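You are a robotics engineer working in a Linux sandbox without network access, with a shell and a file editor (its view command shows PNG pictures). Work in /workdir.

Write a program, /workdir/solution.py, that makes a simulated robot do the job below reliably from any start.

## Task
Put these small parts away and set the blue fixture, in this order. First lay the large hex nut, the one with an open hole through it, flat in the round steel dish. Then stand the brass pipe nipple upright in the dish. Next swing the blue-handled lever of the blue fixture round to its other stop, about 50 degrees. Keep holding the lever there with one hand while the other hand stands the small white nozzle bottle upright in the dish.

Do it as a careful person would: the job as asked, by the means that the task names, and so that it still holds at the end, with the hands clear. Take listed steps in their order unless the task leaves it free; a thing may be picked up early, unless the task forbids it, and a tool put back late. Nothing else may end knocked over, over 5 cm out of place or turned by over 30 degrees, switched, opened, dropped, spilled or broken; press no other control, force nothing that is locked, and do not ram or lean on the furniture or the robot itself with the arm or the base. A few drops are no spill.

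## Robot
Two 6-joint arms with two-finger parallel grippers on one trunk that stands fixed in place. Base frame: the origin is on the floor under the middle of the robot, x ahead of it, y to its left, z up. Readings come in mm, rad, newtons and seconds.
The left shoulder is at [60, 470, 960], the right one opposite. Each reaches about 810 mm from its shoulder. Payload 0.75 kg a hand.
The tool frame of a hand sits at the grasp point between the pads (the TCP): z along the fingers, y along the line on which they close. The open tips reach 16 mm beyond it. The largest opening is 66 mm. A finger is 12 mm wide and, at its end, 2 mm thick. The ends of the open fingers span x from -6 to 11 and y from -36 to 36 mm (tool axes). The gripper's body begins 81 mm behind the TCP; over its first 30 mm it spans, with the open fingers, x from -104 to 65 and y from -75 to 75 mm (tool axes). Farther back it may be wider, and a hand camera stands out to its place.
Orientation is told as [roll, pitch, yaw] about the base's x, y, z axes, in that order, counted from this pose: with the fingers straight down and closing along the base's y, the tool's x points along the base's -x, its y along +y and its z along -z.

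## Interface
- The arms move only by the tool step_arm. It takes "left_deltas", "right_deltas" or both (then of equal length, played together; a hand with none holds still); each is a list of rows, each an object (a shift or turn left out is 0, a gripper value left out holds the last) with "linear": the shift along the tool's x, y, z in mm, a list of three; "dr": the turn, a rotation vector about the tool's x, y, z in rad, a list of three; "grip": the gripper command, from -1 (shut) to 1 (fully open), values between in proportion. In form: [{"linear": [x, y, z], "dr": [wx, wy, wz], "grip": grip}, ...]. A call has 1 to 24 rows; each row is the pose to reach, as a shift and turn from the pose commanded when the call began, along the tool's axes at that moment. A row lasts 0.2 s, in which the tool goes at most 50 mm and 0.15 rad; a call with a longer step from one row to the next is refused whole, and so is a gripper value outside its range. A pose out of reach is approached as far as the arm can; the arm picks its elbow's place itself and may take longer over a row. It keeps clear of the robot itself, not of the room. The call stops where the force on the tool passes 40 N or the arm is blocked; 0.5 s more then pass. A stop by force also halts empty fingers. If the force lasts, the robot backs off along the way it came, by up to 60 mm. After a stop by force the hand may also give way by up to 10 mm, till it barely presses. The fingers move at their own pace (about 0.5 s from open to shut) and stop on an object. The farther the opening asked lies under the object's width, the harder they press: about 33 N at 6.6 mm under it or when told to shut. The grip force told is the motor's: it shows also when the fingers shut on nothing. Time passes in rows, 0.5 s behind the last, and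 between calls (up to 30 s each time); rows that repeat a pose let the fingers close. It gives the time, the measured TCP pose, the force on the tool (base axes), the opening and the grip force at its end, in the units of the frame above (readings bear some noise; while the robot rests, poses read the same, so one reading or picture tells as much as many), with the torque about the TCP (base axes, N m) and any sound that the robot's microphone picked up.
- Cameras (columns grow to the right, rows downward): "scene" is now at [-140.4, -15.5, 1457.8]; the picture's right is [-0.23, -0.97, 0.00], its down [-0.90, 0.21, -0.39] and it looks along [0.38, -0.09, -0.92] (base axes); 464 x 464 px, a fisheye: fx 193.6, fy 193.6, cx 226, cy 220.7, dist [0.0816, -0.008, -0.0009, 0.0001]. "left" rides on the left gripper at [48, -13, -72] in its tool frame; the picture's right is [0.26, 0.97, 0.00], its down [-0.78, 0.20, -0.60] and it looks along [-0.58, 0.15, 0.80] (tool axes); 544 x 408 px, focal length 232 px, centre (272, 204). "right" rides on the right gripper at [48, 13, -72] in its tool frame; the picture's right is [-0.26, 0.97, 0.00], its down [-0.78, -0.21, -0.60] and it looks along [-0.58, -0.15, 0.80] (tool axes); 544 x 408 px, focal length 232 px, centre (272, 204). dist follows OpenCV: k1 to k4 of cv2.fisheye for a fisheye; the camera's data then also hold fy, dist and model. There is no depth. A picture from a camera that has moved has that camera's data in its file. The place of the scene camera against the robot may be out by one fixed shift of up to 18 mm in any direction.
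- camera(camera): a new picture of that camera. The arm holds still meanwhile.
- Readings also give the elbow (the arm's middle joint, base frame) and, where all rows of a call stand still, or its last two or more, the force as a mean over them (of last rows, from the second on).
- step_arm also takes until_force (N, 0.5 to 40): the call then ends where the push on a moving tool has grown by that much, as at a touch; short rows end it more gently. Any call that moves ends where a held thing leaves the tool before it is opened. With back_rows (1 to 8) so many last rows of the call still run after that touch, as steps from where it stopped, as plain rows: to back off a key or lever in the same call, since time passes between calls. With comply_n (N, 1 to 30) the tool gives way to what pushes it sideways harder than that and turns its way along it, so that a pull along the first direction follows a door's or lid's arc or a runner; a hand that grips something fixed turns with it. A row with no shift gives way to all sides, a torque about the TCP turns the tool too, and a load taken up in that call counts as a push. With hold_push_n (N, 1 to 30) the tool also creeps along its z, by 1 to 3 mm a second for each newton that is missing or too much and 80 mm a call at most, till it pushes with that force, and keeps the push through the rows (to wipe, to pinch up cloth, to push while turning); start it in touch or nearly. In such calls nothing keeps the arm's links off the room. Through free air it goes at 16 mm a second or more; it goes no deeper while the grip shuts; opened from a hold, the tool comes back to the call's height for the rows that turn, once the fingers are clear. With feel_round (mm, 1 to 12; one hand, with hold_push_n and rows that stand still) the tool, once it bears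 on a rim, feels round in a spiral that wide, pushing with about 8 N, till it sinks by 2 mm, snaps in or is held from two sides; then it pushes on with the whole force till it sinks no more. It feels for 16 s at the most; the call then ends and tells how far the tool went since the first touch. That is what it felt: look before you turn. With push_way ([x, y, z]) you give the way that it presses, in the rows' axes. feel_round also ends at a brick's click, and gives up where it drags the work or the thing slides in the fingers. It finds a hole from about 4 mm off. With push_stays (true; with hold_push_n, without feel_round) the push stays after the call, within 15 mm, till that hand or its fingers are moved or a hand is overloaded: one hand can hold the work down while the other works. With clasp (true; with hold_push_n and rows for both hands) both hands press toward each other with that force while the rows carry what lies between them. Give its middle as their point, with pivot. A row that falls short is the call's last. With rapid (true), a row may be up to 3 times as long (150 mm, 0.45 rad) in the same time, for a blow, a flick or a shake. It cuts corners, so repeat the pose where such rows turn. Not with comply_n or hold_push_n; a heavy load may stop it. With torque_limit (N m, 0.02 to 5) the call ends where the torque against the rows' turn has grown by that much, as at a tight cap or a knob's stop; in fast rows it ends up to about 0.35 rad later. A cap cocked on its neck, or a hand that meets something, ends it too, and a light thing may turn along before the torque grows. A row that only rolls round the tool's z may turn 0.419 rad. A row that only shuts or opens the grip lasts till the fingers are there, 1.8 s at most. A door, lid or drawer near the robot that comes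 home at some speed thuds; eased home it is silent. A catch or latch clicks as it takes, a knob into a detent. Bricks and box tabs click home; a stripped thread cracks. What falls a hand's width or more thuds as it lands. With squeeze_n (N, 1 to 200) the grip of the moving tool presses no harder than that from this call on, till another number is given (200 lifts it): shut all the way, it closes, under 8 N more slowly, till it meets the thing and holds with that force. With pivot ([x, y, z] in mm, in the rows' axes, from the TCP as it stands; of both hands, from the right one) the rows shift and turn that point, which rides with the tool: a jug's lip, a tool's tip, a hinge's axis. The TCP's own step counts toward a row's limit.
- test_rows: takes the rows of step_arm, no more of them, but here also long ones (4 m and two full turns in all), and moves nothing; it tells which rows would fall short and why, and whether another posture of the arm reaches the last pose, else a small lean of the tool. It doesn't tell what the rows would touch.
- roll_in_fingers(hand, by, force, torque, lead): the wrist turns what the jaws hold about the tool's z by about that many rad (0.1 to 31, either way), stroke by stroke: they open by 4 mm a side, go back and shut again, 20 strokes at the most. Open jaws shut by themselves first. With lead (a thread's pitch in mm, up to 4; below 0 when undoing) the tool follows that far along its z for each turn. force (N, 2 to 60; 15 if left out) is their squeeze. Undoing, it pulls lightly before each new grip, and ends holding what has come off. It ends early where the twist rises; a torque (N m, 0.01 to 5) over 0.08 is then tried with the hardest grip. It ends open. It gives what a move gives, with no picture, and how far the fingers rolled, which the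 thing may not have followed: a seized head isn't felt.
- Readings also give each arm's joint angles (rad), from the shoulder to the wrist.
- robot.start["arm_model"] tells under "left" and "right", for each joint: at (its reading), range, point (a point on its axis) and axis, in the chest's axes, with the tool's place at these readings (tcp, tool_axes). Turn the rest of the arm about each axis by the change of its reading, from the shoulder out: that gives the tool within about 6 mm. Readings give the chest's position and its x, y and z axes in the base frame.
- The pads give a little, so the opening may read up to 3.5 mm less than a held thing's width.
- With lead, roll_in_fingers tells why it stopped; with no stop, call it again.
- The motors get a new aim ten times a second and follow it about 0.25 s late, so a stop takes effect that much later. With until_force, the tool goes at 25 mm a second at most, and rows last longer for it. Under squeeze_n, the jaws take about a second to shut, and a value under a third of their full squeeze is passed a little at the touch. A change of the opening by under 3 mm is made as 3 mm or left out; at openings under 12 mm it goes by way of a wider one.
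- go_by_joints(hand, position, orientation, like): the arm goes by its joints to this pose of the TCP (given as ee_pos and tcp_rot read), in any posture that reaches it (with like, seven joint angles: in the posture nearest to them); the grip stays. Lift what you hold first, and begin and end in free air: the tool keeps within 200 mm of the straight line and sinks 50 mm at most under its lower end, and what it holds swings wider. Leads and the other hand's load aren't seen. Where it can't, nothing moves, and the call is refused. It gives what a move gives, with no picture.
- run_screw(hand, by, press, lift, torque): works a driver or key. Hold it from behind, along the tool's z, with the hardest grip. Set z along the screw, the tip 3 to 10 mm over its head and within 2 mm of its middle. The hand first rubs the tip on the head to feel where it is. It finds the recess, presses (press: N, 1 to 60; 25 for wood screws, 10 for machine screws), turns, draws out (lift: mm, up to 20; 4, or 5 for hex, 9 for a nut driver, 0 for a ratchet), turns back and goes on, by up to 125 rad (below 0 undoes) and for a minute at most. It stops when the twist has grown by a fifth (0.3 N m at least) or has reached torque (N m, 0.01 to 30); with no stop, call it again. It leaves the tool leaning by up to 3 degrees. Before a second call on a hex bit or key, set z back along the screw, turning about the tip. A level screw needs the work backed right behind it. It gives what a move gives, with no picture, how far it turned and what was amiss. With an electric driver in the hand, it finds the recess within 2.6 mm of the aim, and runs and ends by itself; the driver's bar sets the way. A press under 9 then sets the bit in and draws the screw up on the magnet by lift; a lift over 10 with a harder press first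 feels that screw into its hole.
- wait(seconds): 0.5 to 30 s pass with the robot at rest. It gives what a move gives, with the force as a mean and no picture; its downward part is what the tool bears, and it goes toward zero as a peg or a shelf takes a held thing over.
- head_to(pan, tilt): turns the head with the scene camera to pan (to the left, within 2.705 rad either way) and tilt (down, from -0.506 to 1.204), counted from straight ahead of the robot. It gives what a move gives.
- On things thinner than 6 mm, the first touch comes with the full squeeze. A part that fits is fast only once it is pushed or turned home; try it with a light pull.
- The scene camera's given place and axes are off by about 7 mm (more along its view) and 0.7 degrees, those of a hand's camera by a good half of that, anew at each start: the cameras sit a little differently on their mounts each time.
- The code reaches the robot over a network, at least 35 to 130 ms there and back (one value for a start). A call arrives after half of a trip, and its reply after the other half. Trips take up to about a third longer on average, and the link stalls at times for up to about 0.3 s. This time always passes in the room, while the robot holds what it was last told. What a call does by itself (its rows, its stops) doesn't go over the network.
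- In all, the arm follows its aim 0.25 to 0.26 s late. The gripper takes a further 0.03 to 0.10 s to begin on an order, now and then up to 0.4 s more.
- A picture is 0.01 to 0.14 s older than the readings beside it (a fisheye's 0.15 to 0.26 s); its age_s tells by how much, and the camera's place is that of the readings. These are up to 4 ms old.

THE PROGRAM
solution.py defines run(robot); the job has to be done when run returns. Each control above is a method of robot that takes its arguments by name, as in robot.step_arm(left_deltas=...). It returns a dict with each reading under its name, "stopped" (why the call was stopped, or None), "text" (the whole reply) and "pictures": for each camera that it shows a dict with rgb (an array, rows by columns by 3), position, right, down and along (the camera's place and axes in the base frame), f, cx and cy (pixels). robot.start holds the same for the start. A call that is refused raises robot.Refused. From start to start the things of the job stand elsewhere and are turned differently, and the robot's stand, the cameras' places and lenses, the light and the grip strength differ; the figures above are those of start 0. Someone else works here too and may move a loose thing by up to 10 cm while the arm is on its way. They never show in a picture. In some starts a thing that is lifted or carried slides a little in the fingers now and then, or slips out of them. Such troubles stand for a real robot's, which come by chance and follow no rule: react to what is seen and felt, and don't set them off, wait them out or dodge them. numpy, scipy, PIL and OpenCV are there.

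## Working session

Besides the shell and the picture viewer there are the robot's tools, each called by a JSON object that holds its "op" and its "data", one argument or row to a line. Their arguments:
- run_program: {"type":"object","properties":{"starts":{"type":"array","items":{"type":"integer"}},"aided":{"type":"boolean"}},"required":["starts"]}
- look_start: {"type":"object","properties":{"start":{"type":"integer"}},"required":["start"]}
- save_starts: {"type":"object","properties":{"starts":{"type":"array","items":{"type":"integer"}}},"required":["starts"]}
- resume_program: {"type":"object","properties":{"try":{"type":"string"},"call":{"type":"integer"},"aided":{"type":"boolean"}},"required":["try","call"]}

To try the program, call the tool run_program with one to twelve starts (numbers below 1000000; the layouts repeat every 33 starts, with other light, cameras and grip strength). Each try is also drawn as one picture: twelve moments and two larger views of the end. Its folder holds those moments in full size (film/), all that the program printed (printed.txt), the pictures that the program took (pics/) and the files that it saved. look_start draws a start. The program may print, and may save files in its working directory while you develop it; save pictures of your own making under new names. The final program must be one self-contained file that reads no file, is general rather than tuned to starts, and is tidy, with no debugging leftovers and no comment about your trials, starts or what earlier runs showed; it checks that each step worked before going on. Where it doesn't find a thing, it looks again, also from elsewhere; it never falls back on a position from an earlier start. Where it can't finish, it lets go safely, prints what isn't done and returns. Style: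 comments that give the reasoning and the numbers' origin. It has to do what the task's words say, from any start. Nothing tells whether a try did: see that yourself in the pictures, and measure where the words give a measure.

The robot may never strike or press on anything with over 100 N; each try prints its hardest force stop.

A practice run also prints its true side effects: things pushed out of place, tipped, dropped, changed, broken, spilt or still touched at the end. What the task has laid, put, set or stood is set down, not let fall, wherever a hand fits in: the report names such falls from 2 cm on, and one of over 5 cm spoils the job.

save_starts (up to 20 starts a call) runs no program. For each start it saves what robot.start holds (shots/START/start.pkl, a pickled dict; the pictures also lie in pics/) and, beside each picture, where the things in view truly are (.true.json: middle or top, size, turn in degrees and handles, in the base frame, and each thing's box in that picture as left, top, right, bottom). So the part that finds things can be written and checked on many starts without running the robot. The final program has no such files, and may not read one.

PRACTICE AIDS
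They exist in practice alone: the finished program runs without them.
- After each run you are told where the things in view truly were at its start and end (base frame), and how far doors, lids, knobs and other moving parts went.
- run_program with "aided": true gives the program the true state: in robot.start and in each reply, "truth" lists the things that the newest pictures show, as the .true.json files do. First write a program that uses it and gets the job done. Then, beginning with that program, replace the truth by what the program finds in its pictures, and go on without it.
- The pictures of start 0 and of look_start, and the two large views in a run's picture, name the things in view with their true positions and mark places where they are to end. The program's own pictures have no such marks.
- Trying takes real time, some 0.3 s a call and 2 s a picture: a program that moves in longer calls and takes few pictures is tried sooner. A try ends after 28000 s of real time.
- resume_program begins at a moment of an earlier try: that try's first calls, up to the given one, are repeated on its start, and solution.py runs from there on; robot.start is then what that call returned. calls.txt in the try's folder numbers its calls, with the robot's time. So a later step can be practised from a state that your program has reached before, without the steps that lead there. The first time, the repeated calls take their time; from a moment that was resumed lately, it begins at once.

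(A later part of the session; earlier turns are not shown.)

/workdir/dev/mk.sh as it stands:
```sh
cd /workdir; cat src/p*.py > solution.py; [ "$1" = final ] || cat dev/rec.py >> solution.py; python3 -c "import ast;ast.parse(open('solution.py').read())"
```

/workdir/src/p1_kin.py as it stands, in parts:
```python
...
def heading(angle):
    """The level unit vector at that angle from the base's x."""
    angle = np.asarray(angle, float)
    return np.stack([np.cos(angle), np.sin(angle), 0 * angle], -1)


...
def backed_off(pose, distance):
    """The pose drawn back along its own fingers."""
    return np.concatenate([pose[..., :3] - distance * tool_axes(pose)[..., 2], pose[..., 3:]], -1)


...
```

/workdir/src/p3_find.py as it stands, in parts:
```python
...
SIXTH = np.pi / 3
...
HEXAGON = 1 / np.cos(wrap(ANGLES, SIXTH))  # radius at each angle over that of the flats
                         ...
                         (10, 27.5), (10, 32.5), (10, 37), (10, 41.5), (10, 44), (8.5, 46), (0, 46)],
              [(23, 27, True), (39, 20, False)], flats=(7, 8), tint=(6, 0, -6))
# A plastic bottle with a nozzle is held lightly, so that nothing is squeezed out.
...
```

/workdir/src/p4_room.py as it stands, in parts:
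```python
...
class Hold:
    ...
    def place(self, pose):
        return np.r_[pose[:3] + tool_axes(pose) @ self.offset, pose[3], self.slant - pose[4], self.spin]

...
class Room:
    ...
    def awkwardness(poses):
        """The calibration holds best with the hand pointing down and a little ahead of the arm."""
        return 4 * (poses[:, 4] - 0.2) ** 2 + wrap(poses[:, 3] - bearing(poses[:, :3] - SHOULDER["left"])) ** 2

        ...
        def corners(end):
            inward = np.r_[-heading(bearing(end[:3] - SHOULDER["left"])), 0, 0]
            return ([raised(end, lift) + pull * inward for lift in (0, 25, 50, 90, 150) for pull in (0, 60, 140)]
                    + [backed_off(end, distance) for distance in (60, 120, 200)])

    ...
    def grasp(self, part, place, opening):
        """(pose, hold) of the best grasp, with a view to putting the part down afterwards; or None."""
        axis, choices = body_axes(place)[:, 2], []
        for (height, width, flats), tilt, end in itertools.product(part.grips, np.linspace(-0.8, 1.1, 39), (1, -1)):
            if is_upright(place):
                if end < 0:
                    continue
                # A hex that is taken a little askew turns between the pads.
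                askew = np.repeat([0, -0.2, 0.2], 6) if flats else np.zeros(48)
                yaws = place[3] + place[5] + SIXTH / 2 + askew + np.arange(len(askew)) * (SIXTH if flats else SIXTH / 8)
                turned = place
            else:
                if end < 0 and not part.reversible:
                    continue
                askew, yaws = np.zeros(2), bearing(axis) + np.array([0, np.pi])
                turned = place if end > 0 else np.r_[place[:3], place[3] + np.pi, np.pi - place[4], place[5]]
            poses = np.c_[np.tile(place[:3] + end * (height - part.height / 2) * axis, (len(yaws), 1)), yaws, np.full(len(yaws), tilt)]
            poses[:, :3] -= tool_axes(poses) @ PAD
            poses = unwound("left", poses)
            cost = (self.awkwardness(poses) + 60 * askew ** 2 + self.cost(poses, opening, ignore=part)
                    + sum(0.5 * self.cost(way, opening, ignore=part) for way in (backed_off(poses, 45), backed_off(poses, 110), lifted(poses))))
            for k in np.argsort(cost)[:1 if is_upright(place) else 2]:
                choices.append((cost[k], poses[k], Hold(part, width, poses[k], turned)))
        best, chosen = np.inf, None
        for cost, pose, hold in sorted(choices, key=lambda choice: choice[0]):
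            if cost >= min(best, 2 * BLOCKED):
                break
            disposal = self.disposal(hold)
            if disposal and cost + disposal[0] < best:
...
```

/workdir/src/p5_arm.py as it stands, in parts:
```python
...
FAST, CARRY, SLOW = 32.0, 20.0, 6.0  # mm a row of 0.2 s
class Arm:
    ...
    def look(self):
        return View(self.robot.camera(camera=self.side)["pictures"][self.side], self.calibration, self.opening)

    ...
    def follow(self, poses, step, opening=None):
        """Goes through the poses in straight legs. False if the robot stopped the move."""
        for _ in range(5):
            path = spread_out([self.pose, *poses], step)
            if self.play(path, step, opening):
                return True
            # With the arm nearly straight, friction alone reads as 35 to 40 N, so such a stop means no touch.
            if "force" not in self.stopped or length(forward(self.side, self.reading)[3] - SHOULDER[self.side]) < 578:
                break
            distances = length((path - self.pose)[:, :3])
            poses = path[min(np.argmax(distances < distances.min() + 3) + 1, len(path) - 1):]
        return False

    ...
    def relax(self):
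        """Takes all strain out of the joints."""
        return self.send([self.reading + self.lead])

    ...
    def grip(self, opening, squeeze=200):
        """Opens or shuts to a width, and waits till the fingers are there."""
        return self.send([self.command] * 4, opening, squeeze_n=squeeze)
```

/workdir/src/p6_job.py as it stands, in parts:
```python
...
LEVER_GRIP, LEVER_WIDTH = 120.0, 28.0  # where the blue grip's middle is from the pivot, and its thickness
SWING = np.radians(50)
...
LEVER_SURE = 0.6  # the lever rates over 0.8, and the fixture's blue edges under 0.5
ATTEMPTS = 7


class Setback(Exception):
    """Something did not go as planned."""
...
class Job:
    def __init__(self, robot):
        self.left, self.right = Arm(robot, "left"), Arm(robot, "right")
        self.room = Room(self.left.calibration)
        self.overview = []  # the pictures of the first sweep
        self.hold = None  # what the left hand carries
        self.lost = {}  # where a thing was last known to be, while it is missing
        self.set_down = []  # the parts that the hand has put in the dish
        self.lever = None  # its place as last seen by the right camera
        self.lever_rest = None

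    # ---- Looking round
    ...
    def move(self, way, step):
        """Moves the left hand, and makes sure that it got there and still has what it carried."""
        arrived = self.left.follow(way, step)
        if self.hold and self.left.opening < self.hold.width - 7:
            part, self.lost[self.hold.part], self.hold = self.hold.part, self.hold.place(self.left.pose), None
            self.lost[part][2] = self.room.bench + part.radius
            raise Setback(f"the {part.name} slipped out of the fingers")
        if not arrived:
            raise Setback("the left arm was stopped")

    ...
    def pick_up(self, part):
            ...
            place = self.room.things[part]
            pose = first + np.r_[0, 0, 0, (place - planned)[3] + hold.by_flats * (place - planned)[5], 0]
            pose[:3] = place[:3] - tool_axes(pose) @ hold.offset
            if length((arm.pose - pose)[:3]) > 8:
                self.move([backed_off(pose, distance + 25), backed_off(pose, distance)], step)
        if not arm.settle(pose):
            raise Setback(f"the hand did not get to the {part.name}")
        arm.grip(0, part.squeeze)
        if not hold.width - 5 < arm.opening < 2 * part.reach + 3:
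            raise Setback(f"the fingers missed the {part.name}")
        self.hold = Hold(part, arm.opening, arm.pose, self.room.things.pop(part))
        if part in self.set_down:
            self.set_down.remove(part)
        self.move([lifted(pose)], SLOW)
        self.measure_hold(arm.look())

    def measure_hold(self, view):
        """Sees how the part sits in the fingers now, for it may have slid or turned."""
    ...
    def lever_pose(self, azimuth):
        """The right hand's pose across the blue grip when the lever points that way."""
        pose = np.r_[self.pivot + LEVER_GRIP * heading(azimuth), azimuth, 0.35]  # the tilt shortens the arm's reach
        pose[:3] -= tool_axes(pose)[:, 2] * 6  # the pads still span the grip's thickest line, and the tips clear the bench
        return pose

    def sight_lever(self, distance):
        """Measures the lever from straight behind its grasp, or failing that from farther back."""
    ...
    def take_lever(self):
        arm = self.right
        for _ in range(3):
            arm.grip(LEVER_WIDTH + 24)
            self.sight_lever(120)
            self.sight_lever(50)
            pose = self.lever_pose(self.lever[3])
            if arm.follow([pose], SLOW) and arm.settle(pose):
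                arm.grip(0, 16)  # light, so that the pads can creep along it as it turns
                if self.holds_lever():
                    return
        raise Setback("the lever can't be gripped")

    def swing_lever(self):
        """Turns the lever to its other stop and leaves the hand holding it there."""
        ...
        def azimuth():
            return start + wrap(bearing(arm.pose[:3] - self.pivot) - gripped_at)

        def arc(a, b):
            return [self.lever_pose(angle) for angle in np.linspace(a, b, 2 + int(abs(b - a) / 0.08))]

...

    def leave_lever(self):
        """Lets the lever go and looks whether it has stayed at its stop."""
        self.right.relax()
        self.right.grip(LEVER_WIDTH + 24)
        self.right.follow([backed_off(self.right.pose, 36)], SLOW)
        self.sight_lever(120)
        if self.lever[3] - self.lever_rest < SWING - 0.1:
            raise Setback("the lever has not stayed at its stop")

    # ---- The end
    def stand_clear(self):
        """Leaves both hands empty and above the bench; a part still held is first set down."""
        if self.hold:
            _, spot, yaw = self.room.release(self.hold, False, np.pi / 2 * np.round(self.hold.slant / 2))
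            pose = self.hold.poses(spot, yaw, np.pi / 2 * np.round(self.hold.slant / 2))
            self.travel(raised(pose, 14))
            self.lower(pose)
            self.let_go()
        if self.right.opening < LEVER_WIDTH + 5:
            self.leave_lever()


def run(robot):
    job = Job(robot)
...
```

```bash
cd /workdir; python3 - <<'E'
def sub(f,a,b):
    s=open(f).read(); assert s.count(a)==1,(f,a,s.count(a)); open(f,'w').write(s.replace(a,b))
P3,P4,P5,P6='src/p3_find.py','src/p4_room.py','src/p5_arm.py','src/p6_job.py'
sub(P3,"[(23, 27, True), (39, 20, False)]","[(22, 27, True), (40, 20, False)]")
sub(P4,"""                # A hex that is taken a little askew turns between the pads.
                askew = np.repeat([0, -0.2, 0.2], 6) if flats else np.zeros(48)
                yaws = place[3] + place[5] + SIXTH / 2 + askew + np.arange(len(askew)) * (SIXTH if flats else SIXTH / 8)
""","""                # A hex that is taken a little askew turns between the pads.
                askew = np.repeat([0, -0.2, 0.2] if flats else np.arange(-3, 5) * SIXTH / 8, 6)
                yaws = place[3] + place[5] + SIXTH / 2 + askew + np.arange(len(askew)) * SIXTH
""")
sub(P4,"""            cost = (self.awkwardness(poses) + 60 * askew ** 2 + self.cost(poses, opening, ignore=part)
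""","""            # Where there are flats, they give the surer grip; beside them a fingertip may catch on their corners.
            unsure = 60 * askew ** 2 if flats else (len(part.spins) > 1) * (12 + 15 * askew ** 2)
            cost = (unsure + self.awkwardness(poses) + self.cost(poses, opening, ignore=part)
""")
sub(P5,"""        for _ in range(5):
            path = spread_out""","""        for _ in range(10):
            path = spread_out""")
sub(P6,"""        if self.hold and self.left.opening < self.hold.width - 7:
            part, self.lost[self.hold.part], self.hold = self.hold.part, self.hold.place(self.left.pose), None
            self.lost[part][2] = self.room.bench + part.radius
            raise Setback(f"the {part.name} slipped out of the fingers")
        if not arrived:
""","""        if self.hold and self.left.opening < self.hold.width - PAD_GIVE:
            # The fingers get time to shut: they may have caught the part again at a thinner spot.
            part = self.hold.part
            self.left.grip(0, part.squeeze)
            if self.left.opening < 2:
                self.lost[part], self.hold = self.hold.place(self.left.pose), None
                self.lost[part][2] = self.room.bench + part.radius
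                raise Setback(f"the {part.name} slipped out of the fingers")
            self.hold.width = self.left.opening
            self.measure_hold(self.left.look())
        if not arrived:
""")
sub(P6,"""        if not hold.width - 5 < arm.opening < 2 * part.reach + 3:
            raise Setback(f"the fingers missed the {part.name}")""","""        if not hold.width - PAD_GIVE < arm.opening < hold.width * HEXAGON.max() + 2:
            raise Setback(f"the fingers got no proper grip on the {part.name}")""")
sub(P6,"""ATTEMPTS = 7
""","""PAD_GIVE = 3.5  # the opening reads up to this much less than the width of what is held
ATTEMPTS = 7
""")
sub(P6,"""        pose = np.r_[self.pivot + LEVER_GRIP * heading(azimuth), azimuth, 0.35]  # the tilt shortens the arm's reach
""","""        yaw = min(azimuth, self.lever_rest + SWING)  # turning on past the stop would only twist the pads on the grip
        pose = np.r_[self.pivot + LEVER_GRIP * heading(azimuth), yaw, 0.35]  # the tilt shortens the arm's reach
""")
sub(P6,"""        self.lever_rest = None
""","""        self.lever_rest = np.inf  # its azimuth before the swing, once that is measured
""")
sub(P6,"""        for _ in range(3):
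            if arm.follow(arc(azimuth(), self.lever_rest + SWING - 0.14)[1:], SLOW):
                break
""","""        nearly = self.lever_rest + SWING - 0.14
        for _ in range(3):
            if azimuth() > nearly or arm.follow(arc(azimuth(), nearly)[1:], SLOW):
                break
""")
sub(P6,"""    def leave_lever(self):
        \"\"\"Lets the lever go and looks whether it has stayed at its stop.\"\"\"
        self.right.relax()
        self.right.grip(LEVER_WIDTH + 24)
        self.right.follow([backed_off(self.right.pose, 36)], SLOW)
        self.sight_lever(120)
        if self.lever[3] - self.lever_rest < SWING - 0.1:
            raise Setback("the lever has not stayed at its stop")
""","""    def release_lever(self):
        self.right.relax()
        self.right.grip(LEVER_WIDTH + 24)
        self.right.follow([backed_off(self.right.pose, 36)], SLOW)
        self.sight_lever(120)

    def leave_lever(self):
        \"\"\"Lets the lever go and sees to it that it stays at its stop; its angle is measured to within a degree.\"\"\"
        for _ in range(3):
            self.release_lever()
            if self.lever[3] - self.lever_rest > SWING - np.radians(2):
                return
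            self.swing_lever()
        raise Setback("the lever does not stay at its stop")
""")
sub(P6,"""            self.leave_lever()


def run""","""            self.release_lever()


def run""")
E
sh dev/mk.sh; cat dev/d2.py; time python3 dev/d2.py 2>&1 | cut -c1-200
```

```text
exec(open('/workdir/dev/ld.py').read())
exec(open('/workdir/dev/lay.py').read().split("if __name__")[0])
pl=lambda p:'[%.0f %.0f %.0f %.0f %.0f]'%(*p[:3],*np.degrees(p[3:]))
for s,th in enumerate(layouts()):
    if 'nut' not in th or 'nipple' not in th: continue
    if len(sys.argv)>1 and str(s) not in sys.argv[1:]: continue
    o=np.r_[np.array(th['bottle']['centre'][:2])-[340,-150],0]
    R=Room(Calibration('left')); R.roughness[:]=0
    cv2.circle(R.roughness,CLUTTER_GRID.cell(np.array([654,441,0])+o).astype(int).tolist(),14,9,-1)
    R.add_driver(np.r_[np.array([613,547,901])+o,0,0,np.radians(-22)]); R.add_fixture(np.array([475,-350,896])+o,LEVER_REST)
    for sh in (DISH,NUT,NIPPLE,BOTTLE): R.things[sh]=np.r_[th[sh.name]['centre'],0,0,np.radians(th[sh.name]['yaw'])+ (SIXTH/2)].astype(float)
    at=np.array([400,300,1040,0,0.3]); t0=time.time(); out=[]
    for part in (NUT,NIPPLE,BOTTLE):
        op=2*part.reach+20
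        v=R.vantage(R.things[part],130,66); 
        w0=v is not None and R.route(at,v,66) is not None
        g=R.grasp(part,R.things[part],op)
        if g is None: out.append(part.name+' NOGRASP'); continue
        pose,hold=g; c=R.cost(pose[None],op,ignore=part)[0]
        w1=R.route(v,backed_off(pose,110),66) is not None
        R.things.pop(part)
        d=R.disposal(hold); p=hold.poses(*d[1:])
        w2=R.route(lifted(pose),raised(p,55),hold.width,hold)
        R.things[part]=hold.place(p); at=backed_off(p,100)
        out.append('%s%s %s w%d c%.0f d%.0f %s'%(part.name[:3],'' if w0 and w1 and w2 else ' NOWAY%d%d%d'%(w0,w1,bool(w2)),'%.0f/%.0f'%(np.degrees(pose[3]),np.degrees(pose[4])),hold.width,c,d[0],'' if not w2 else 'h%.0f'%(max(w[2] for w in w2)-p[2])))
    print(s,' | '.join(out),'%.0fs'%(time.time()-t0),flush=True)
0 nut -23/17 w32 c6 d5 h80 | nip -14/11 w27 c0 d1 h55 | bot -68/46 w28 c0 d5 h141 4s
1 nut -6/17 w32 c6 d5 h55 | nip -6/29 w27 c0 d1 h55 | bot -68/57 w28 c2 d17 h105 5s
2 nut 17/26 w32 c6 d6 h67 | nip -32/11 w27 c0 d1 h55 | bot -67/34 w28 c0 d1 h101 4s
3 nut -28/23 w32 c10 d5 h55 | nip -16/29 w27 c0 d1 h55 | bot -68/57 w28 c2 d17 h188 4s
4 nut -42/0 w32 c5 d5 h55 | nip 3/23 w27 c0 d1 h55 | bot -60/26 w28 c0 d0 h102 5s
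7 nut -32/-3 w32 c5 d5 h55 | nip -2/37 w27 c0 d3 h80 | bot -68/57 w28 c2 d17 h98 5s
8 nut -33/0 w32 c5 d5 h55 | nip 9/46 w20 c0 d2 h145 | bot -68/57 w28 c2 d17 h188 4s
9 nut -27/17 w32 c6 d5 h55 | nip 10/11 w27 c0 d1 h55 | bot -67/34 w28 c0 d1 h126 4s
10 nut -25/-3 w32 c5 d5 h55 | nip 24/11 w27 c0 d1 h55 | bot -67/34 w28 c0 d1 h126 4s
11 nut -5/3 w32 c6 d5 h55 | nip -10/40 w27 c3 d6 h55 | bot -68/46 w28 c0 d5 h99 5s
12 nut -35/40 w32 c10 d15 h80 | nip 36/60 w20 c23 d7 h112 | bot -68/54 w28 c5 d12 h215 4s
13 nut -33/14 w32 c6 d5 h55 | nip 11/57 w20 c3 d9 h163 | bot -60/26 w28 c0 d4 h102 4s
14 nut 9/-3 w32 c5 d5 h55 | nip 27/32 w27 c2 d1 h68 | bot -67/34 w28 c0 d1 h126 3s
16 nut 3/34 w32 c7 d8 h66 | nip 22/40 w27 c3 d6 h62 | bot -68/54 w28 c5 d11 h215 4s
18 nut -4/9 w32 c6 d5 h55 | nip 42/54 w20 c2 d4 h55 | bot -60/26 w28 c0 d0 h102 4s
19 nut 8/37 w32 c11 d11 h55 | nip 15/32 w27 c2 d1 h67 | bot -68/46 w28 c0 d4 h141 3s
20 nut -6/26 w32 c9 d6 h71 | nip 17/14 w27 c0 d1 h55 | bot -60/26 w28 c0 d0 h102 3s
21 nut 3/-6 w32 c5 d5 h55 | nip -13/40 w27 c0 d6 h80 | bot -67/34 w28 c0 d1 h101 3s
22 nut -28/3 w32 c6 d5 h55 | nip -29/37 w27 c0 d3 h80 | bot -67/34 w28 c0 d1 h126 3s
23 nut -5/11 w32 c6 d5 h55 | nip 4/29 w27 c0 d1 h55 | bot -60/40 w28 c0 d2 h100 3s
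24 nut -9/17 w32 c6 d5 h55 | nip -5/11 w27 c0 d1 h55 | bot -68/46 w28 c0 d5 h141 3s
26 nut -18/14 w32 c6 d5 h55 | nip -40/11 w27 c0 d1 h55 | bot -68/46 w28 c0 d5 h141 3s
27 nut 21/9 w32 c6 d5 h55 | nip -2/32 w27 c0 d1 h55 | bot -60/26 w28 c0 d0 h102 3s
28 nut 31/26 w32 c9 d6 h55 | nip 18/49 w20 c2 d3 h55 | bot -68/57 w28 c2 d17 h98 4s
29 nut 14/3 w32 c6 d5 h55 | nip -26/14 w27 c0 d1 h55 | bot -60/26 w28 c0 d0 h102 3s
30 nut 11/20 w32 c6 d5 h67 | nip -12/40 w27 c3 d6 h55 | bot -67/34 w28 c0 d1 h101 3s
31 nut -38/-6 w32 c5 d5 h55 | nip 7/63 w20 c11 d10 h55 | bot -68/46 w28 c0 d5 h99 4s
32 nut 1/11 w32 c6 d5 h80 | nip -25/11 w27 c0 d1 h55 | bot -60/26 w28 c0 d0 h102 3s
real	1m45.128s
user	1m40.692s
sys	0m4.558s
```

{"op": "run_program", "data": {
  "starts": [9,10,20,21,22,24,26,29,32,34,36,38],
  "aided": true
}}

```text
start 9: the program ran to its end; ended at 204 s after 129 calls; force stops 0; side effects: none; picture: runs/015_start9/film.png
truly, at the start (base frame, mm): heavy hex nut middle [640.0, 375.0, 888.0], turned 153.0 degrees; steel sorting dish middle [377.0, 272.0, 901.0], turned -166.0 degrees; brass pipe nipple middle [558.0, 461.0, 903.0], turned -110.0 degrees; blue holding fixture swing arm middle [527.0, -358.0, 896.0], turned to 0.0 degrees (shut 0.0, open 50.0); thread lock bottle middle [340.0, -100.0, 1002.0], turned 90.0 degrees; impact driver middle [604.0, 601.0, 1031.0], turned -22.0 degrees; battery pack middle [613.0, 597.0, 901.0], turned -22.0 degrees; impact driver socket middle [681.0, 570.0, 1105.0], turned to 0.0 degrees (shut 0.0, open 360.0)
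truly, at the end (base frame, mm): heavy hex nut middle [403.0, 285.0, 892.0], turned 115.0 degrees; steel sorting dish middle [377.0, 272.0, 901.0], turned -166.0 degrees; brass pipe nipple middle [375.0, 242.0, 907.0], turned -156.0 degrees; blue holding fixture swing arm middle [553.0, -297.0, 896.0], turned to 50.0 degrees (shut 0.0, open 50.0); thread lock bottle middle [350.0, 287.0, 921.0], turned 146.0 degrees; hammer middle [565.0, 80.0, 896.0], turned 94.0 degrees; pipe plug middle [654.0, 491.0, 894.0], turned -10.0 degrees; impact driver middle [604.0, 601.0, 1031.0], turned -22.0 degrees; small combination spanner middle [820.0, 1.0, 899.0], turned 110.0 degrees; battery pack middle [613.0, 597.0, 901.0], turned -22.0 degrees; impact driver socket middle [681.0, 570.0, 1105.0], turned to 0.0 degrees (shut 0.0, open 360.0); build record pad middle [870.0, 0.0, 888.0], turned 98.0 degrees
truly, parts that move: blue holding fixture swing arm turns from 0 (shut) to 50 (open) degrees: 0 at the start, 0 to 50 on the way, 50 at the end; impact driver socket turns from 0 (shut) to 360 (open) degrees: 0 at the start, 0 to 0 on the way, 0 at the end; impact driver trigger slides from 0 (shut) to 6 (open) mm: -0 at the start, -0 to -0 on the way, -0 at the end; impact driver battery catch turns from 0 (shut) to 12 (open) degrees: -0 at the start, -0 to -0 on the way, -0 at the end
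The nut, the nipple and the bottle are in the dish, and the lever is at its other stop.
cpu 27 calls 130 t 203.5

start 10: the program ran to its end; ended at 203 s after 127 calls; force stops 0; side effects: none; picture: runs/015_start10/film.png
truly, at the start (base frame, mm): heavy hex nut middle [515.0, 305.0, 888.0], turned 95.0 degrees; steel sorting dish middle [365.0, 242.0, 901.0], turned 16.0 degrees; brass pipe nipple middle [574.0, 461.0, 903.0], turned -96.0 degrees; blue holding fixture swing arm middle [528.0, -358.0, 896.0], turned to 0.0 degrees (shut 0.0, open 50.0); thread lock bottle middle [340.0, -100.0, 1002.0], turned 90.0 degrees; hammer middle [565.0, 80.0, 896.0], turned 94.0 degrees
truly, at the end (base frame, mm): heavy hex nut middle [391.0, 251.0, 892.0], turned 119.0 degrees; steel sorting dish middle [365.0, 242.0, 901.0], turned 16.0 degrees; brass pipe nipple middle [363.0, 201.0, 907.0], turned 170.0 degrees; blue holding fixture swing arm middle [553.0, -297.0, 896.0], turned to 50.0 degrees (shut 0.0, open 50.0); thread lock bottle middle [341.0, 258.0, 921.0], turned 145.0 degrees; hammer middle [565.0, 80.0, 896.0], turned 94.0 degrees; pipe plug middle [654.0, 491.0, 894.0], turned -10.0 degrees; small combination spanner middle [820.0, 1.0, 899.0], turned 110.0 degrees; impact driver middle [604.0, 601.0, 1031.0], turned -22.0 degrees; build record pad middle [870.0, 0.0, 888.0], turned 98.0 degrees
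truly, parts that move: blue holding fixture swing arm turns from 0 (shut) to 50 (open) degrees: 0 at the start, 0 to 50 on the way, 50 at the end; impact driver trigger slides from 0 (shut) to 6 (open) mm: -0 at the start, -0 to -0 on the way, -0 at the end; impact driver socket turns from 0 (shut) to 360 (open) degrees: 0 at the start, 0 to 0 on the way, 0 at the end; impact driver battery catch turns from 0 (shut) to 12 (open) degrees: -0 at the start, -0 to -0 on the way, -0 at the end
The nut, the nipple and the bottle are in the dish, and the lever is at its other stop.
cpu 27 calls 128 t 203.2

start 20: the program ran to its end; ended at 209 s after 138 calls; force stops 0; side effects: none; picture: runs/015_start20/film.png
truly, at the start (base frame, mm): heavy hex nut middle [697.0, 437.0, 888.0], turned 114.0 degrees; steel sorting dish middle [370.0, 396.0, 901.0], turned 65.0 degrees; brass pipe nipple middle [624.0, 455.0, 903.0], turned 77.0 degrees; blue holding fixture swing arm middle [527.0, -308.0, 896.0], turned to 0.0 degrees (shut 0.0, open 50.0); thread lock bottle middle [340.0, -50.0, 1002.0], turned 90.0 degrees; impact driver middle [604.0, 651.0, 1031.0], turned -22.0 degrees; battery pack middle [613.0, 647.0, 901.0], turned -22.0 degrees
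truly, at the end (base frame, mm): heavy hex nut middle [389.0, 416.0, 892.0], turned 131.0 degrees; steel sorting dish middle [370.0, 396.0, 901.0], turned 65.0 degrees; brass pipe nipple middle [383.0, 360.0, 907.0], turned 26.0 degrees; blue holding fixture swing arm middle [553.0, -247.0, 896.0], turned to 50.0 degrees (shut 0.0, open 50.0); thread lock bottle middle [335.0, 405.0, 921.0], turned 137.0 degrees; hammer middle [565.0, 130.0, 896.0], turned 94.0 degrees; impact driver middle [604.0, 651.0, 1031.0], turned -22.0 degrees; pipe plug middle [654.0, 541.0, 894.0], turned -10.0 degrees; battery pack middle [613.0, 647.0, 901.0], turned -22.0 degrees; impact driver socket middle [681.0, 620.0, 1105.0], turned to 0.0 degrees (shut 0.0, open 360.0); small combination spanner middle [820.0, 51.0, 899.0], turned 110.0 degrees
truly, parts that move: blue holding fixture swing arm turns from 0 (shut) to 50 (open) degrees: 0 at the start, 0 to 50 on the way, 50 at the end; impact driver trigger slides from 0 (shut) to 6 (open) mm: -0 at the start, -0 to -0 on the way, -0 at the end; impact driver socket turns from 0 (shut) to 360 (open) degrees: 0 at the start, 0 to 0 on the way, 0 at the end; impact driver battery catch turns from 0 (shut) to 12 (open) degrees: -0 at the start, -0 to -0 on the way, -0 at the end
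SETBACK 60 the nipple is not where it was
The nut, the nipple and the bottle are in the dish, and the lever is at its other stop.
cpu 27 calls 139 t 209.4

start 21: the program ran to its end; ended at 214 s after 127 calls; force stops 0; side effects: none; picture: runs/015_start21/film.png
truly, at the start (base frame, mm): heavy hex nut middle [506.0, 461.0, 888.0], turned 63.0 degrees; steel sorting dish middle [366.0, 215.0, 901.0], turned -174.0 degrees; brass pipe nipple middle [739.0, 357.0, 903.0], turned -73.0 degrees; blue holding fixture swing arm middle [527.0, -358.0, 896.0], turned to 0.0 degrees (shut 0.0, open 50.0); thread lock bottle middle [340.0, -100.0, 1002.0], turned 90.0 degrees; hammer middle [565.0, 80.0, 896.0], turned 94.0 degrees
truly, at the end (base frame, mm): heavy hex nut middle [394.0, 226.0, 892.0], turned 51.0 degrees; steel sorting dish middle [366.0, 215.0, 901.0], turned -174.0 degrees; brass pipe nipple middle [360.0, 180.0, 907.0], turned -165.0 degrees; blue holding fixture swing arm middle [553.0, -297.0, 896.0], turned to 50.0 degrees (shut 0.0, open 50.0); thread lock bottle middle [344.0, 233.0, 921.0], turned 125.0 degrees; hammer middle [565.0, 80.0, 896.0], turned 94.0 degrees; small combination spanner middle [820.0, 1.0, 899.0], turned 110.0 degrees
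truly, parts that move: blue holding fixture swing arm turns from 0 (shut) to 50 (open) degrees: 0 at the start, 0 to 50 on the way, 50 at the end; impact driver socket turns from 0 (shut) to 360 (open) degrees: 0 at the start, 0 to 0 on the way, 0 at the end; impact driver trigger slides from 0 (shut) to 6 (open) mm: -0 at the start, -0 to -0 on the way, -0 at the end; impact driver battery catch turns from 0 (shut) to 12 (open) degrees: -0 at the start, -0 to -0 on the way, -0 at the end
The nut, the nipple and the bottle are in the dish, and the lever is at its other stop.
cpu 29 calls 128 t 214.3

start 22: the program ran to its end; ended at 215 s after 129 calls; force stops 0; side effects: none; picture: runs/015_start22/film.png
truly, at the start (base frame, mm): heavy hex nut middle [553.0, 343.0, 888.0], turned 152.0 degrees; steel sorting dish middle [385.0, 311.0, 901.0], turned 2.0 degrees; brass pipe nipple middle [718.0, 357.0, 903.0], turned -89.0 degrees; blue holding fixture swing arm middle [528.0, -358.0, 896.0], turned to 0.0 degrees (shut 0.0, open 50.0); thread lock bottle middle [340.0, -100.0, 1002.0], turned 90.0 degrees; hammer middle [565.0, 80.0, 896.0], turned 94.0 degrees
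truly, at the end (base frame, mm): heavy hex nut middle [410.0, 329.0, 892.0], turned 173.0 degrees; steel sorting dish middle [385.0, 311.0, 901.0], turned 2.0 degrees; brass pipe nipple middle [388.0, 277.0, 907.0], turned -151.0 degrees; blue holding fixture swing arm middle [553.0, -297.0, 896.0], turned to 50.0 degrees (shut 0.0, open 50.0); thread lock bottle middle [357.0, 324.0, 921.0], turned 155.0 degrees; hammer middle [565.0, 80.0, 896.0], turned 94.0 degrees; pipe plug middle [654.0, 491.0, 894.0], turned -10.0 degrees; impact driver middle [604.0, 601.0, 1031.0], turned -22.0 degrees; battery pack middle [613.0, 597.0, 901.0], turned -22.0 degrees; impact driver socket middle [681.0, 570.0, 1105.0], turned to 0.0 degrees (shut 0.0, open 360.0); small combination spanner middle [820.0, 1.0, 899.0], turned 110.0 degrees; build record pad middle [870.0, 0.0, 888.0], turned 98.0 degrees
truly, parts that move: blue holding fixture swing arm turns from 0 (shut) to 50 (open) degrees: 0 at the start, 0 to 50 on the way, 50 at the end; impact driver socket turns from 0 (shut) to 360 (open) degrees: 0 at the start, 0 to 0 on the way, 0 at the end; impact driver trigger slides from 0 (shut) to 6 (open) mm: -0 at the start, -0 to -0 on the way, -0 at the end; impact driver battery catch turns from 0 (shut) to 12 (open) degrees: -0 at the start, -0 to -0 on the way, -0 at the end
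The nut, the nipple and the bottle are in the dish, and the lever is at its other stop.
cpu 27 calls 130 t 214.4

start 24: the program ran to its end; ended at 203 s after 127 calls; force stops 0; side effects: none; picture: runs/015_start24/film.png
truly, at the start (base frame, mm): heavy hex nut middle [636.0, 318.0, 888.0], turned 111.0 degrees; steel sorting dish middle [366.0, 139.0, 901.0], turned 57.0 degrees; brass pipe nipple middle [539.0, 400.0, 903.0], turned -5.0 degrees; blue holding fixture swing arm middle [527.0, -408.0, 896.0], turned to 0.0 degrees (shut 0.0, open 50.0); thread lock bottle middle [340.0, -150.0, 1002.0], turned 90.0 degrees; impact driver middle [604.0, 551.0, 1031.0], turned -22.0 degrees; battery pack middle [613.0, 547.0, 901.0], turned -22.0 degrees; impact driver socket middle [681.0, 520.0, 1105.0], turned to 0.0 degrees (shut 0.0, open 360.0)
truly, at the end (base frame, mm): heavy hex nut middle [397.0, 145.0, 892.0], turned 92.0 degrees; steel sorting dish middle [366.0, 139.0, 901.0], turned 57.0 degrees; brass pipe nipple middle [359.0, 110.0, 907.0], turned -36.0 degrees; blue holding fixture swing arm middle [553.0, -347.0, 896.0], turned to 50.0 degrees (shut 0.0, open 50.0); thread lock bottle middle [349.0, 160.0, 921.0], turned 81.0 degrees; hammer middle [565.0, 30.0, 896.0], turned 94.0 degrees; small combination spanner middle [820.0, -49.0, 899.0], turned 110.0 degrees
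truly, parts that move: blue holding fixture swing arm turns from 0 (shut) to 50 (open) degrees: 0 at the start, 0 to 50 on the way, 50 at the end; impact driver socket turns from 0 (shut) to 360 (open) degrees: 0 at the start, 0 to 0 on the way, 0 at the end; impact driver trigger slides from 0 (shut) to 6 (open) mm: -0 at the start, -0 to -0 on the way, -0 at the end; impact driver battery catch turns from 0 (shut) to 12 (open) degrees: -0 at the start, -0 to -0 on the way, -0 at the end
The nut, the nipple and the bottle are in the dish, and the lever is at its other stop.
cpu 27 calls 128 t 202.7

start 26: the program ran to its end; ended at 221 s after 142 calls; force stops 0; side effects: none; picture: runs/015_start26/film.png
truly, at the start (base frame, mm): heavy hex nut middle [619.0, 300.0, 888.0], turned 42.0 degrees; steel sorting dish middle [373.0, 253.0, 901.0], turned -55.0 degrees; brass pipe nipple middle [547.0, 377.0, 903.0], turned 80.0 degrees; blue holding fixture swing arm middle [527.0, -408.0, 896.0], turned to 0.0 degrees (shut 0.0, open 50.0); thread lock bottle middle [340.0, -150.0, 1002.0], turned 90.0 degrees; impact driver middle [604.0, 551.0, 1031.0], turned -22.0 degrees; impact driver trigger middle [634.0, 539.0, 1053.0], slid to -0.0 (shut 0.0, open 6.0); impact driver socket middle [681.0, 520.0, 1105.0], turned to 0.0 degrees (shut 0.0, open 360.0); battery pack middle [613.0, 547.0, 901.0], turned -22.0 degrees; gearbox housing middle [577.0, 967.0, 1226.0], turned 90.0 degrees; hammer middle [565.0, 30.0, 896.0], turned 94.0 degrees
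truly, at the end (base frame, mm): heavy hex nut middle [403.0, 266.0, 892.0], turned 43.0 degrees; steel sorting dish middle [373.0, 253.0, 901.0], turned -55.0 degrees; brass pipe nipple middle [372.0, 221.0, 907.0], turned 21.0 degrees; blue holding fixture swing arm middle [553.0, -347.0, 896.0], turned to 50.0 degrees (shut 0.0, open 50.0); thread lock bottle middle [357.0, 267.0, 921.0], turned 92.0 degrees; hammer middle [565.0, 30.0, 896.0], turned 94.0 degrees; impact driver middle [604.0, 551.0, 1031.0], turned -22.0 degrees; battery pack middle [613.0, 547.0, 901.0], turned -22.0 degrees; small combination spanner middle [820.0, -49.0, 899.0], turned 110.0 degrees; impact driver socket middle [681.0, 520.0, 1105.0], turned to 0.0 degrees (shut 0.0, open 360.0); build record pad middle [870.0, -50.0, 888.0], turned 98.0 degrees
truly, parts that move: blue holding fixture swing arm turns from 0 (shut) to 50 (open) degrees: 0 at the start, 0 to 50 on the way, 50 at the end; impact driver trigger slides from 0 (shut) to 6 (open) mm: -0 at the start, -0 to -0 on the way, -0 at the end; impact driver socket turns from 0 (shut) to 360 (open) degrees: 0 at the start, 0 to 0 on the way, 0 at the end; impact driver battery catch turns from 0 (shut) to 12 (open) degrees: -0 at the start, -0 to -0 on the way, -0 at the end
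SETBACK 61 the nipple is not where it was
The nut, the nipple and the bottle are in the dish, and the lever is at its other stop.
cpu 28 calls 143 t 221.0

start 29: the program ran to its end; ended at 207 s after 126 calls; force stops 0; side effects: none; picture: runs/015_start29/film.png
truly, at the start (base frame, mm): heavy hex nut middle [564.0, 405.0, 888.0], turned 134.0 degrees; steel sorting dish middle [354.0, 263.0, 901.0], turned -81.0 degrees; brass pipe nipple middle [631.0, 393.0, 903.0], turned -146.0 degrees; blue holding fixture swing arm middle [527.0, -308.0, 896.0], turned to 0.0 degrees (shut 0.0, open 50.0); thread lock bottle middle [340.0, -50.0, 1002.0], turned 90.0 degrees; impact driver middle [604.0, 651.0, 1031.0], turned -22.0 degrees; battery pack middle [613.0, 647.0, 901.0], turned -22.0 degrees
truly, at the end (base frame, mm): heavy hex nut middle [381.0, 275.0, 892.0], turned 120.0 degrees; steel sorting dish middle [354.0, 263.0, 901.0], turned -81.0 degrees; brass pipe nipple middle [354.0, 224.0, 907.0], turned -175.0 degrees; blue holding fixture swing arm middle [553.0, -247.0, 896.0], turned to 50.0 degrees (shut 0.0, open 50.0); thread lock bottle middle [331.0, 281.0, 921.0], turned 115.0 degrees; hammer middle [565.0, 130.0, 896.0], turned 94.0 degrees; small combination spanner middle [820.0, 51.0, 899.0], turned 110.0 degrees; pipe plug middle [654.0, 541.0, 894.0], turned -10.0 degrees; build record pad middle [870.0, 50.0, 888.0], turned 98.0 degrees
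truly, parts that move: blue holding fixture swing arm turns from 0 (shut) to 50 (open) degrees: 0 at the start, 0 to 50 on the way, 50 at the end; impact driver trigger slides from 0 (shut) to 6 (open) mm: -0 at the start, -0 to -0 on the way, -0 at the end; impact driver socket turns from 0 (shut) to 360 (open) degrees: 0 at the start, 0 to 0 on the way, 0 at the end; impact driver battery catch turns from 0 (shut) to 12 (open) degrees: -0 at the start, -0 to -0 on the way, -0 at the end
The nut, the nipple and the bottle are in the dish, and the lever is at its other stop.
cpu 27 calls 127 t 207.1

start 32: the program ran to its end; ended at 237 s after 155 calls; force stops 0; side effects: none; picture: runs/015_start32/film.png
truly, at the start (base frame, mm): heavy hex nut middle [631.0, 465.0, 888.0], turned -59.0 degrees; steel sorting dish middle [367.0, 210.0, 901.0], turned 44.0 degrees; brass pipe nipple middle [551.0, 420.0, 903.0], turned 155.0 degrees; blue holding fixture swing arm middle [527.0, -308.0, 896.0], turned to 0.0 degrees (shut 0.0, open 50.0); thread lock bottle middle [340.0, -50.0, 1002.0], turned 90.0 degrees; hammer middle [565.0, 130.0, 896.0], turned 94.0 degrees
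truly, at the end (base frame, mm): heavy hex nut middle [399.0, 222.0, 892.0], turned -67.0 degrees; steel sorting dish middle [367.0, 210.0, 901.0], turned 44.0 degrees; brass pipe nipple middle [364.0, 181.0, 907.0], turned 136.0 degrees; blue holding fixture swing arm middle [553.0, -247.0, 896.0], turned to 50.0 degrees (shut 0.0, open 50.0); thread lock bottle middle [343.0, 229.0, 921.0], turned 110.0 degrees; hammer middle [565.0, 130.0, 896.0], turned 94.0 degrees; small combination spanner middle [820.0, 51.0, 899.0], turned 110.0 degrees
truly, parts that move: blue holding fixture swing arm turns from 0 (shut) to 50 (open) degrees: 0 at the start, 0 to 50 on the way, 50 at the end; impact driver trigger slides from 0 (shut) to 6 (open) mm: -0 at the start, -0 to -0 on the way, -0 at the end; impact driver socket turns from 0 (shut) to 360 (open) degrees: 0 at the start, 0 to 0 on the way, 0 at the end; impact driver battery catch turns from 0 (shut) to 12 (open) degrees: -0 at the start, -0 to -0 on the way, -0 at the end
SETBACK 109 the hand did not get to the bottle
SETBACK 123 the hand did not get to the bottle
The nut, the nipple and the bottle are in the dish, and the lever is at its other stop.
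cpu 30 calls 156 t 237.2

start 34: the program ran to its end; ended at 277 s after 168 calls; force stops 0; side effects: none; picture: runs/015_start34/film.png
truly, at the start (base frame, mm): heavy hex nut middle [559.0, 392.0, 888.0], turned -6.0 degrees; steel sorting dish middle [361.0, 27.0, 901.0], turned -114.0 degrees; brass pipe nipple middle [666.0, 267.0, 903.0], turned -126.0 degrees; blue holding fixture swing arm middle [527.0, -458.0, 896.0], turned to 0.0 degrees (shut 0.0, open 50.0); thread lock bottle middle [340.0, -200.0, 1002.0], turned 90.0 degrees; hammer middle [565.0, -20.0, 896.0], turned 94.0 degrees
truly, at the end (base frame, mm): heavy hex nut middle [396.0, 28.0, 892.0], turned -38.0 degrees; steel sorting dish middle [361.0, 27.0, 901.0], turned -114.0 degrees; brass pipe nipple middle [347.0, 0.0, 907.0], turned 136.0 degrees; blue holding fixture swing arm middle [553.0, -397.0, 896.0], turned to 50.0 degrees (shut 0.0, open 50.0); thread lock bottle middle [351.0, 47.0, 921.0], turned 24.0 degrees; hammer middle [565.0, -20.0, 896.0], turned 94.0 degrees; small combination spanner middle [820.0, -99.0, 899.0], turned 110.0 degrees
truly, parts that move: blue holding fixture swing arm turns from 0 (shut) to 50 (open) degrees: 0 at the start, 0 to 50 on the way, 50 at the end; impact driver socket turns from 0 (shut) to 360 (open) degrees: 0 at the start, 0 to 0 on the way, 0 at the end; impact driver trigger slides from 0 (shut) to 6 (open) mm: -0 at the start, -0 to -0 on the way, -0 at the end; impact driver battery catch turns from 0 (shut) to 12 (open) degrees: -0 at the start, -0 to -0 on the way, -0 at the end
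SETBACK 88 the nipple is not where it was
The nut, the nipple and the bottle are in the dish, and the lever is at its other stop.
cpu 38 calls 169 t 277.2

start 36: the program ran to its end; ended at 210 s after 129 calls; force stops 0; side effects: none; picture: runs/015_start36/film.png
truly, at the start (base frame, mm): steel sorting dish middle [361.0, 181.0, 901.0], turned 114.0 degrees; brass pipe nipple middle [667.0, 262.0, 903.0], turned -16.0 degrees; blue holding fixture swing arm middle [527.0, -458.0, 896.0], turned to 0.0 degrees (shut 0.0, open 50.0); thread lock bottle middle [340.0, -200.0, 1002.0], turned 90.0 degrees; impact driver middle [604.0, 501.0, 1031.0], turned -22.0 degrees; battery pack middle [613.0, 497.0, 901.0], turned -22.0 degrees; gearbox housing middle [577.0, 917.0, 1226.0], turned 90.0 degrees; hammer middle [565.0, -20.0, 896.0], turned 94.0 degrees
truly, at the end (base frame, mm): heavy hex nut middle [389.0, 194.0, 892.0], turned -10.0 degrees; steel sorting dish middle [359.0, 185.0, 901.0], turned 116.0 degrees; brass pipe nipple middle [353.0, 152.0, 907.0], turned -16.0 degrees; blue holding fixture swing arm middle [553.0, -397.0, 896.0], turned to 50.0 degrees (shut 0.0, open 50.0); thread lock bottle middle [338.0, 206.0, 921.0], turned 42.0 degrees; hammer middle [565.0, -20.0, 896.0], turned 94.0 degrees; pipe plug middle [654.0, 391.0, 894.0], turned -10.0 degrees; impact driver middle [604.0, 501.0, 1031.0], turned -22.0 degrees; small combination spanner middle [820.0, -99.0, 899.0], turned 110.0 degrees; battery pack middle [613.0, 497.0, 901.0], turned -22.0 degrees; build record pad middle [870.0, -100.0, 888.0], turned 98.0 degrees
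truly, parts that move: blue holding fixture swing arm turns from 0 (shut) to 50 (open) degrees: 0 at the start, 0 to 50 on the way, 50 at the end; impact driver trigger slides from 0 (shut) to 6 (open) mm: -0 at the start, -0 to -0 on the way, -0 at the end; impact driver socket turns from 0 (shut) to 360 (open) degrees: 0 at the start, 0 to 0 on the way, 0 at the end; impact driver battery catch turns from 0 (shut) to 12 (open) degrees: -0 at the start, -0 to -0 on the way, -0 at the end
The nut, the nipple and the bottle are in the dish, and the lever is at its other stop.
cpu 27 calls 130 t 210.3

start 38: the program ran to its end; ended at 272 s after 165 calls; force stops 0; side effects: none; picture: runs/015_start38/film.png
truly, at the start (base frame, mm): heavy hex nut middle [521.0, 286.0, 888.0], turned 71.0 degrees; steel sorting dish middle [369.0, 350.0, 901.0], turned -23.0 degrees; brass pipe nipple middle [774.0, 426.0, 903.0], turned -177.0 degrees; blue holding fixture swing arm middle [527.0, -358.0, 896.0], turned to 0.0 degrees (shut 0.0, open 50.0); thread lock bottle middle [340.0, -100.0, 1002.0], turned 90.0 degrees; hammer middle [565.0, 80.0, 896.0], turned 94.0 degrees
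truly, at the end (base frame, mm): heavy hex nut middle [393.0, 365.0, 892.0], turned 133.0 degrees; steel sorting dish middle [369.0, 350.0, 901.0], turned -23.0 degrees; brass pipe nipple middle [363.0, 327.0, 907.0], turned -137.0 degrees; blue holding fixture swing arm middle [553.0, -297.0, 896.0], turned to 50.0 degrees (shut 0.0, open 50.0); thread lock bottle middle [350.0, 373.0, 921.0], turned 116.0 degrees; hammer middle [565.0, 80.0, 896.0], turned 94.0 degrees; impact driver middle [604.0, 601.0, 1031.0], turned -22.0 degrees; battery pack middle [613.0, 597.0, 901.0], turned -22.0 degrees; impact driver socket middle [681.0, 570.0, 1105.0], turned to 0.0 degrees (shut 0.0, open 360.0); small combination spanner middle [820.0, 1.0, 899.0], turned 110.0 degrees; build record pad middle [870.0, 0.0, 888.0], turned 98.0 degrees
truly, parts that move: blue holding fixture swing arm turns from 0 (shut) to 50 (open) degrees: 0 at the start, 0 to 50 on the way, 50 at the end; impact driver trigger slides from 0 (shut) to 6 (open) mm: -0 at the start, -0 to -0 on the way, -0 at the end; impact driver socket turns from 0 (shut) to 360 (open) degrees: 0 at the start, 0 to 0 on the way, 0 at the end; impact driver battery catch turns from 0 (shut) to 12 (open) degrees: -0 at the start, -0 to -0 on the way, -0 at the end
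STOP 67 stopped in row 5 (left hand): the held thing left the tool; the comman
SETBACK 68 the nipple slipped out of the fingers
STOP 84 stopped in row 6 (left hand): the held thing left the tool; the comman
SETBACK 85 the nipple slipped out of the fingers
The nut, the nipple and the bottle are in the dish, and the lever is at its other stop.
cpu 41 calls 166 t 272.0
```

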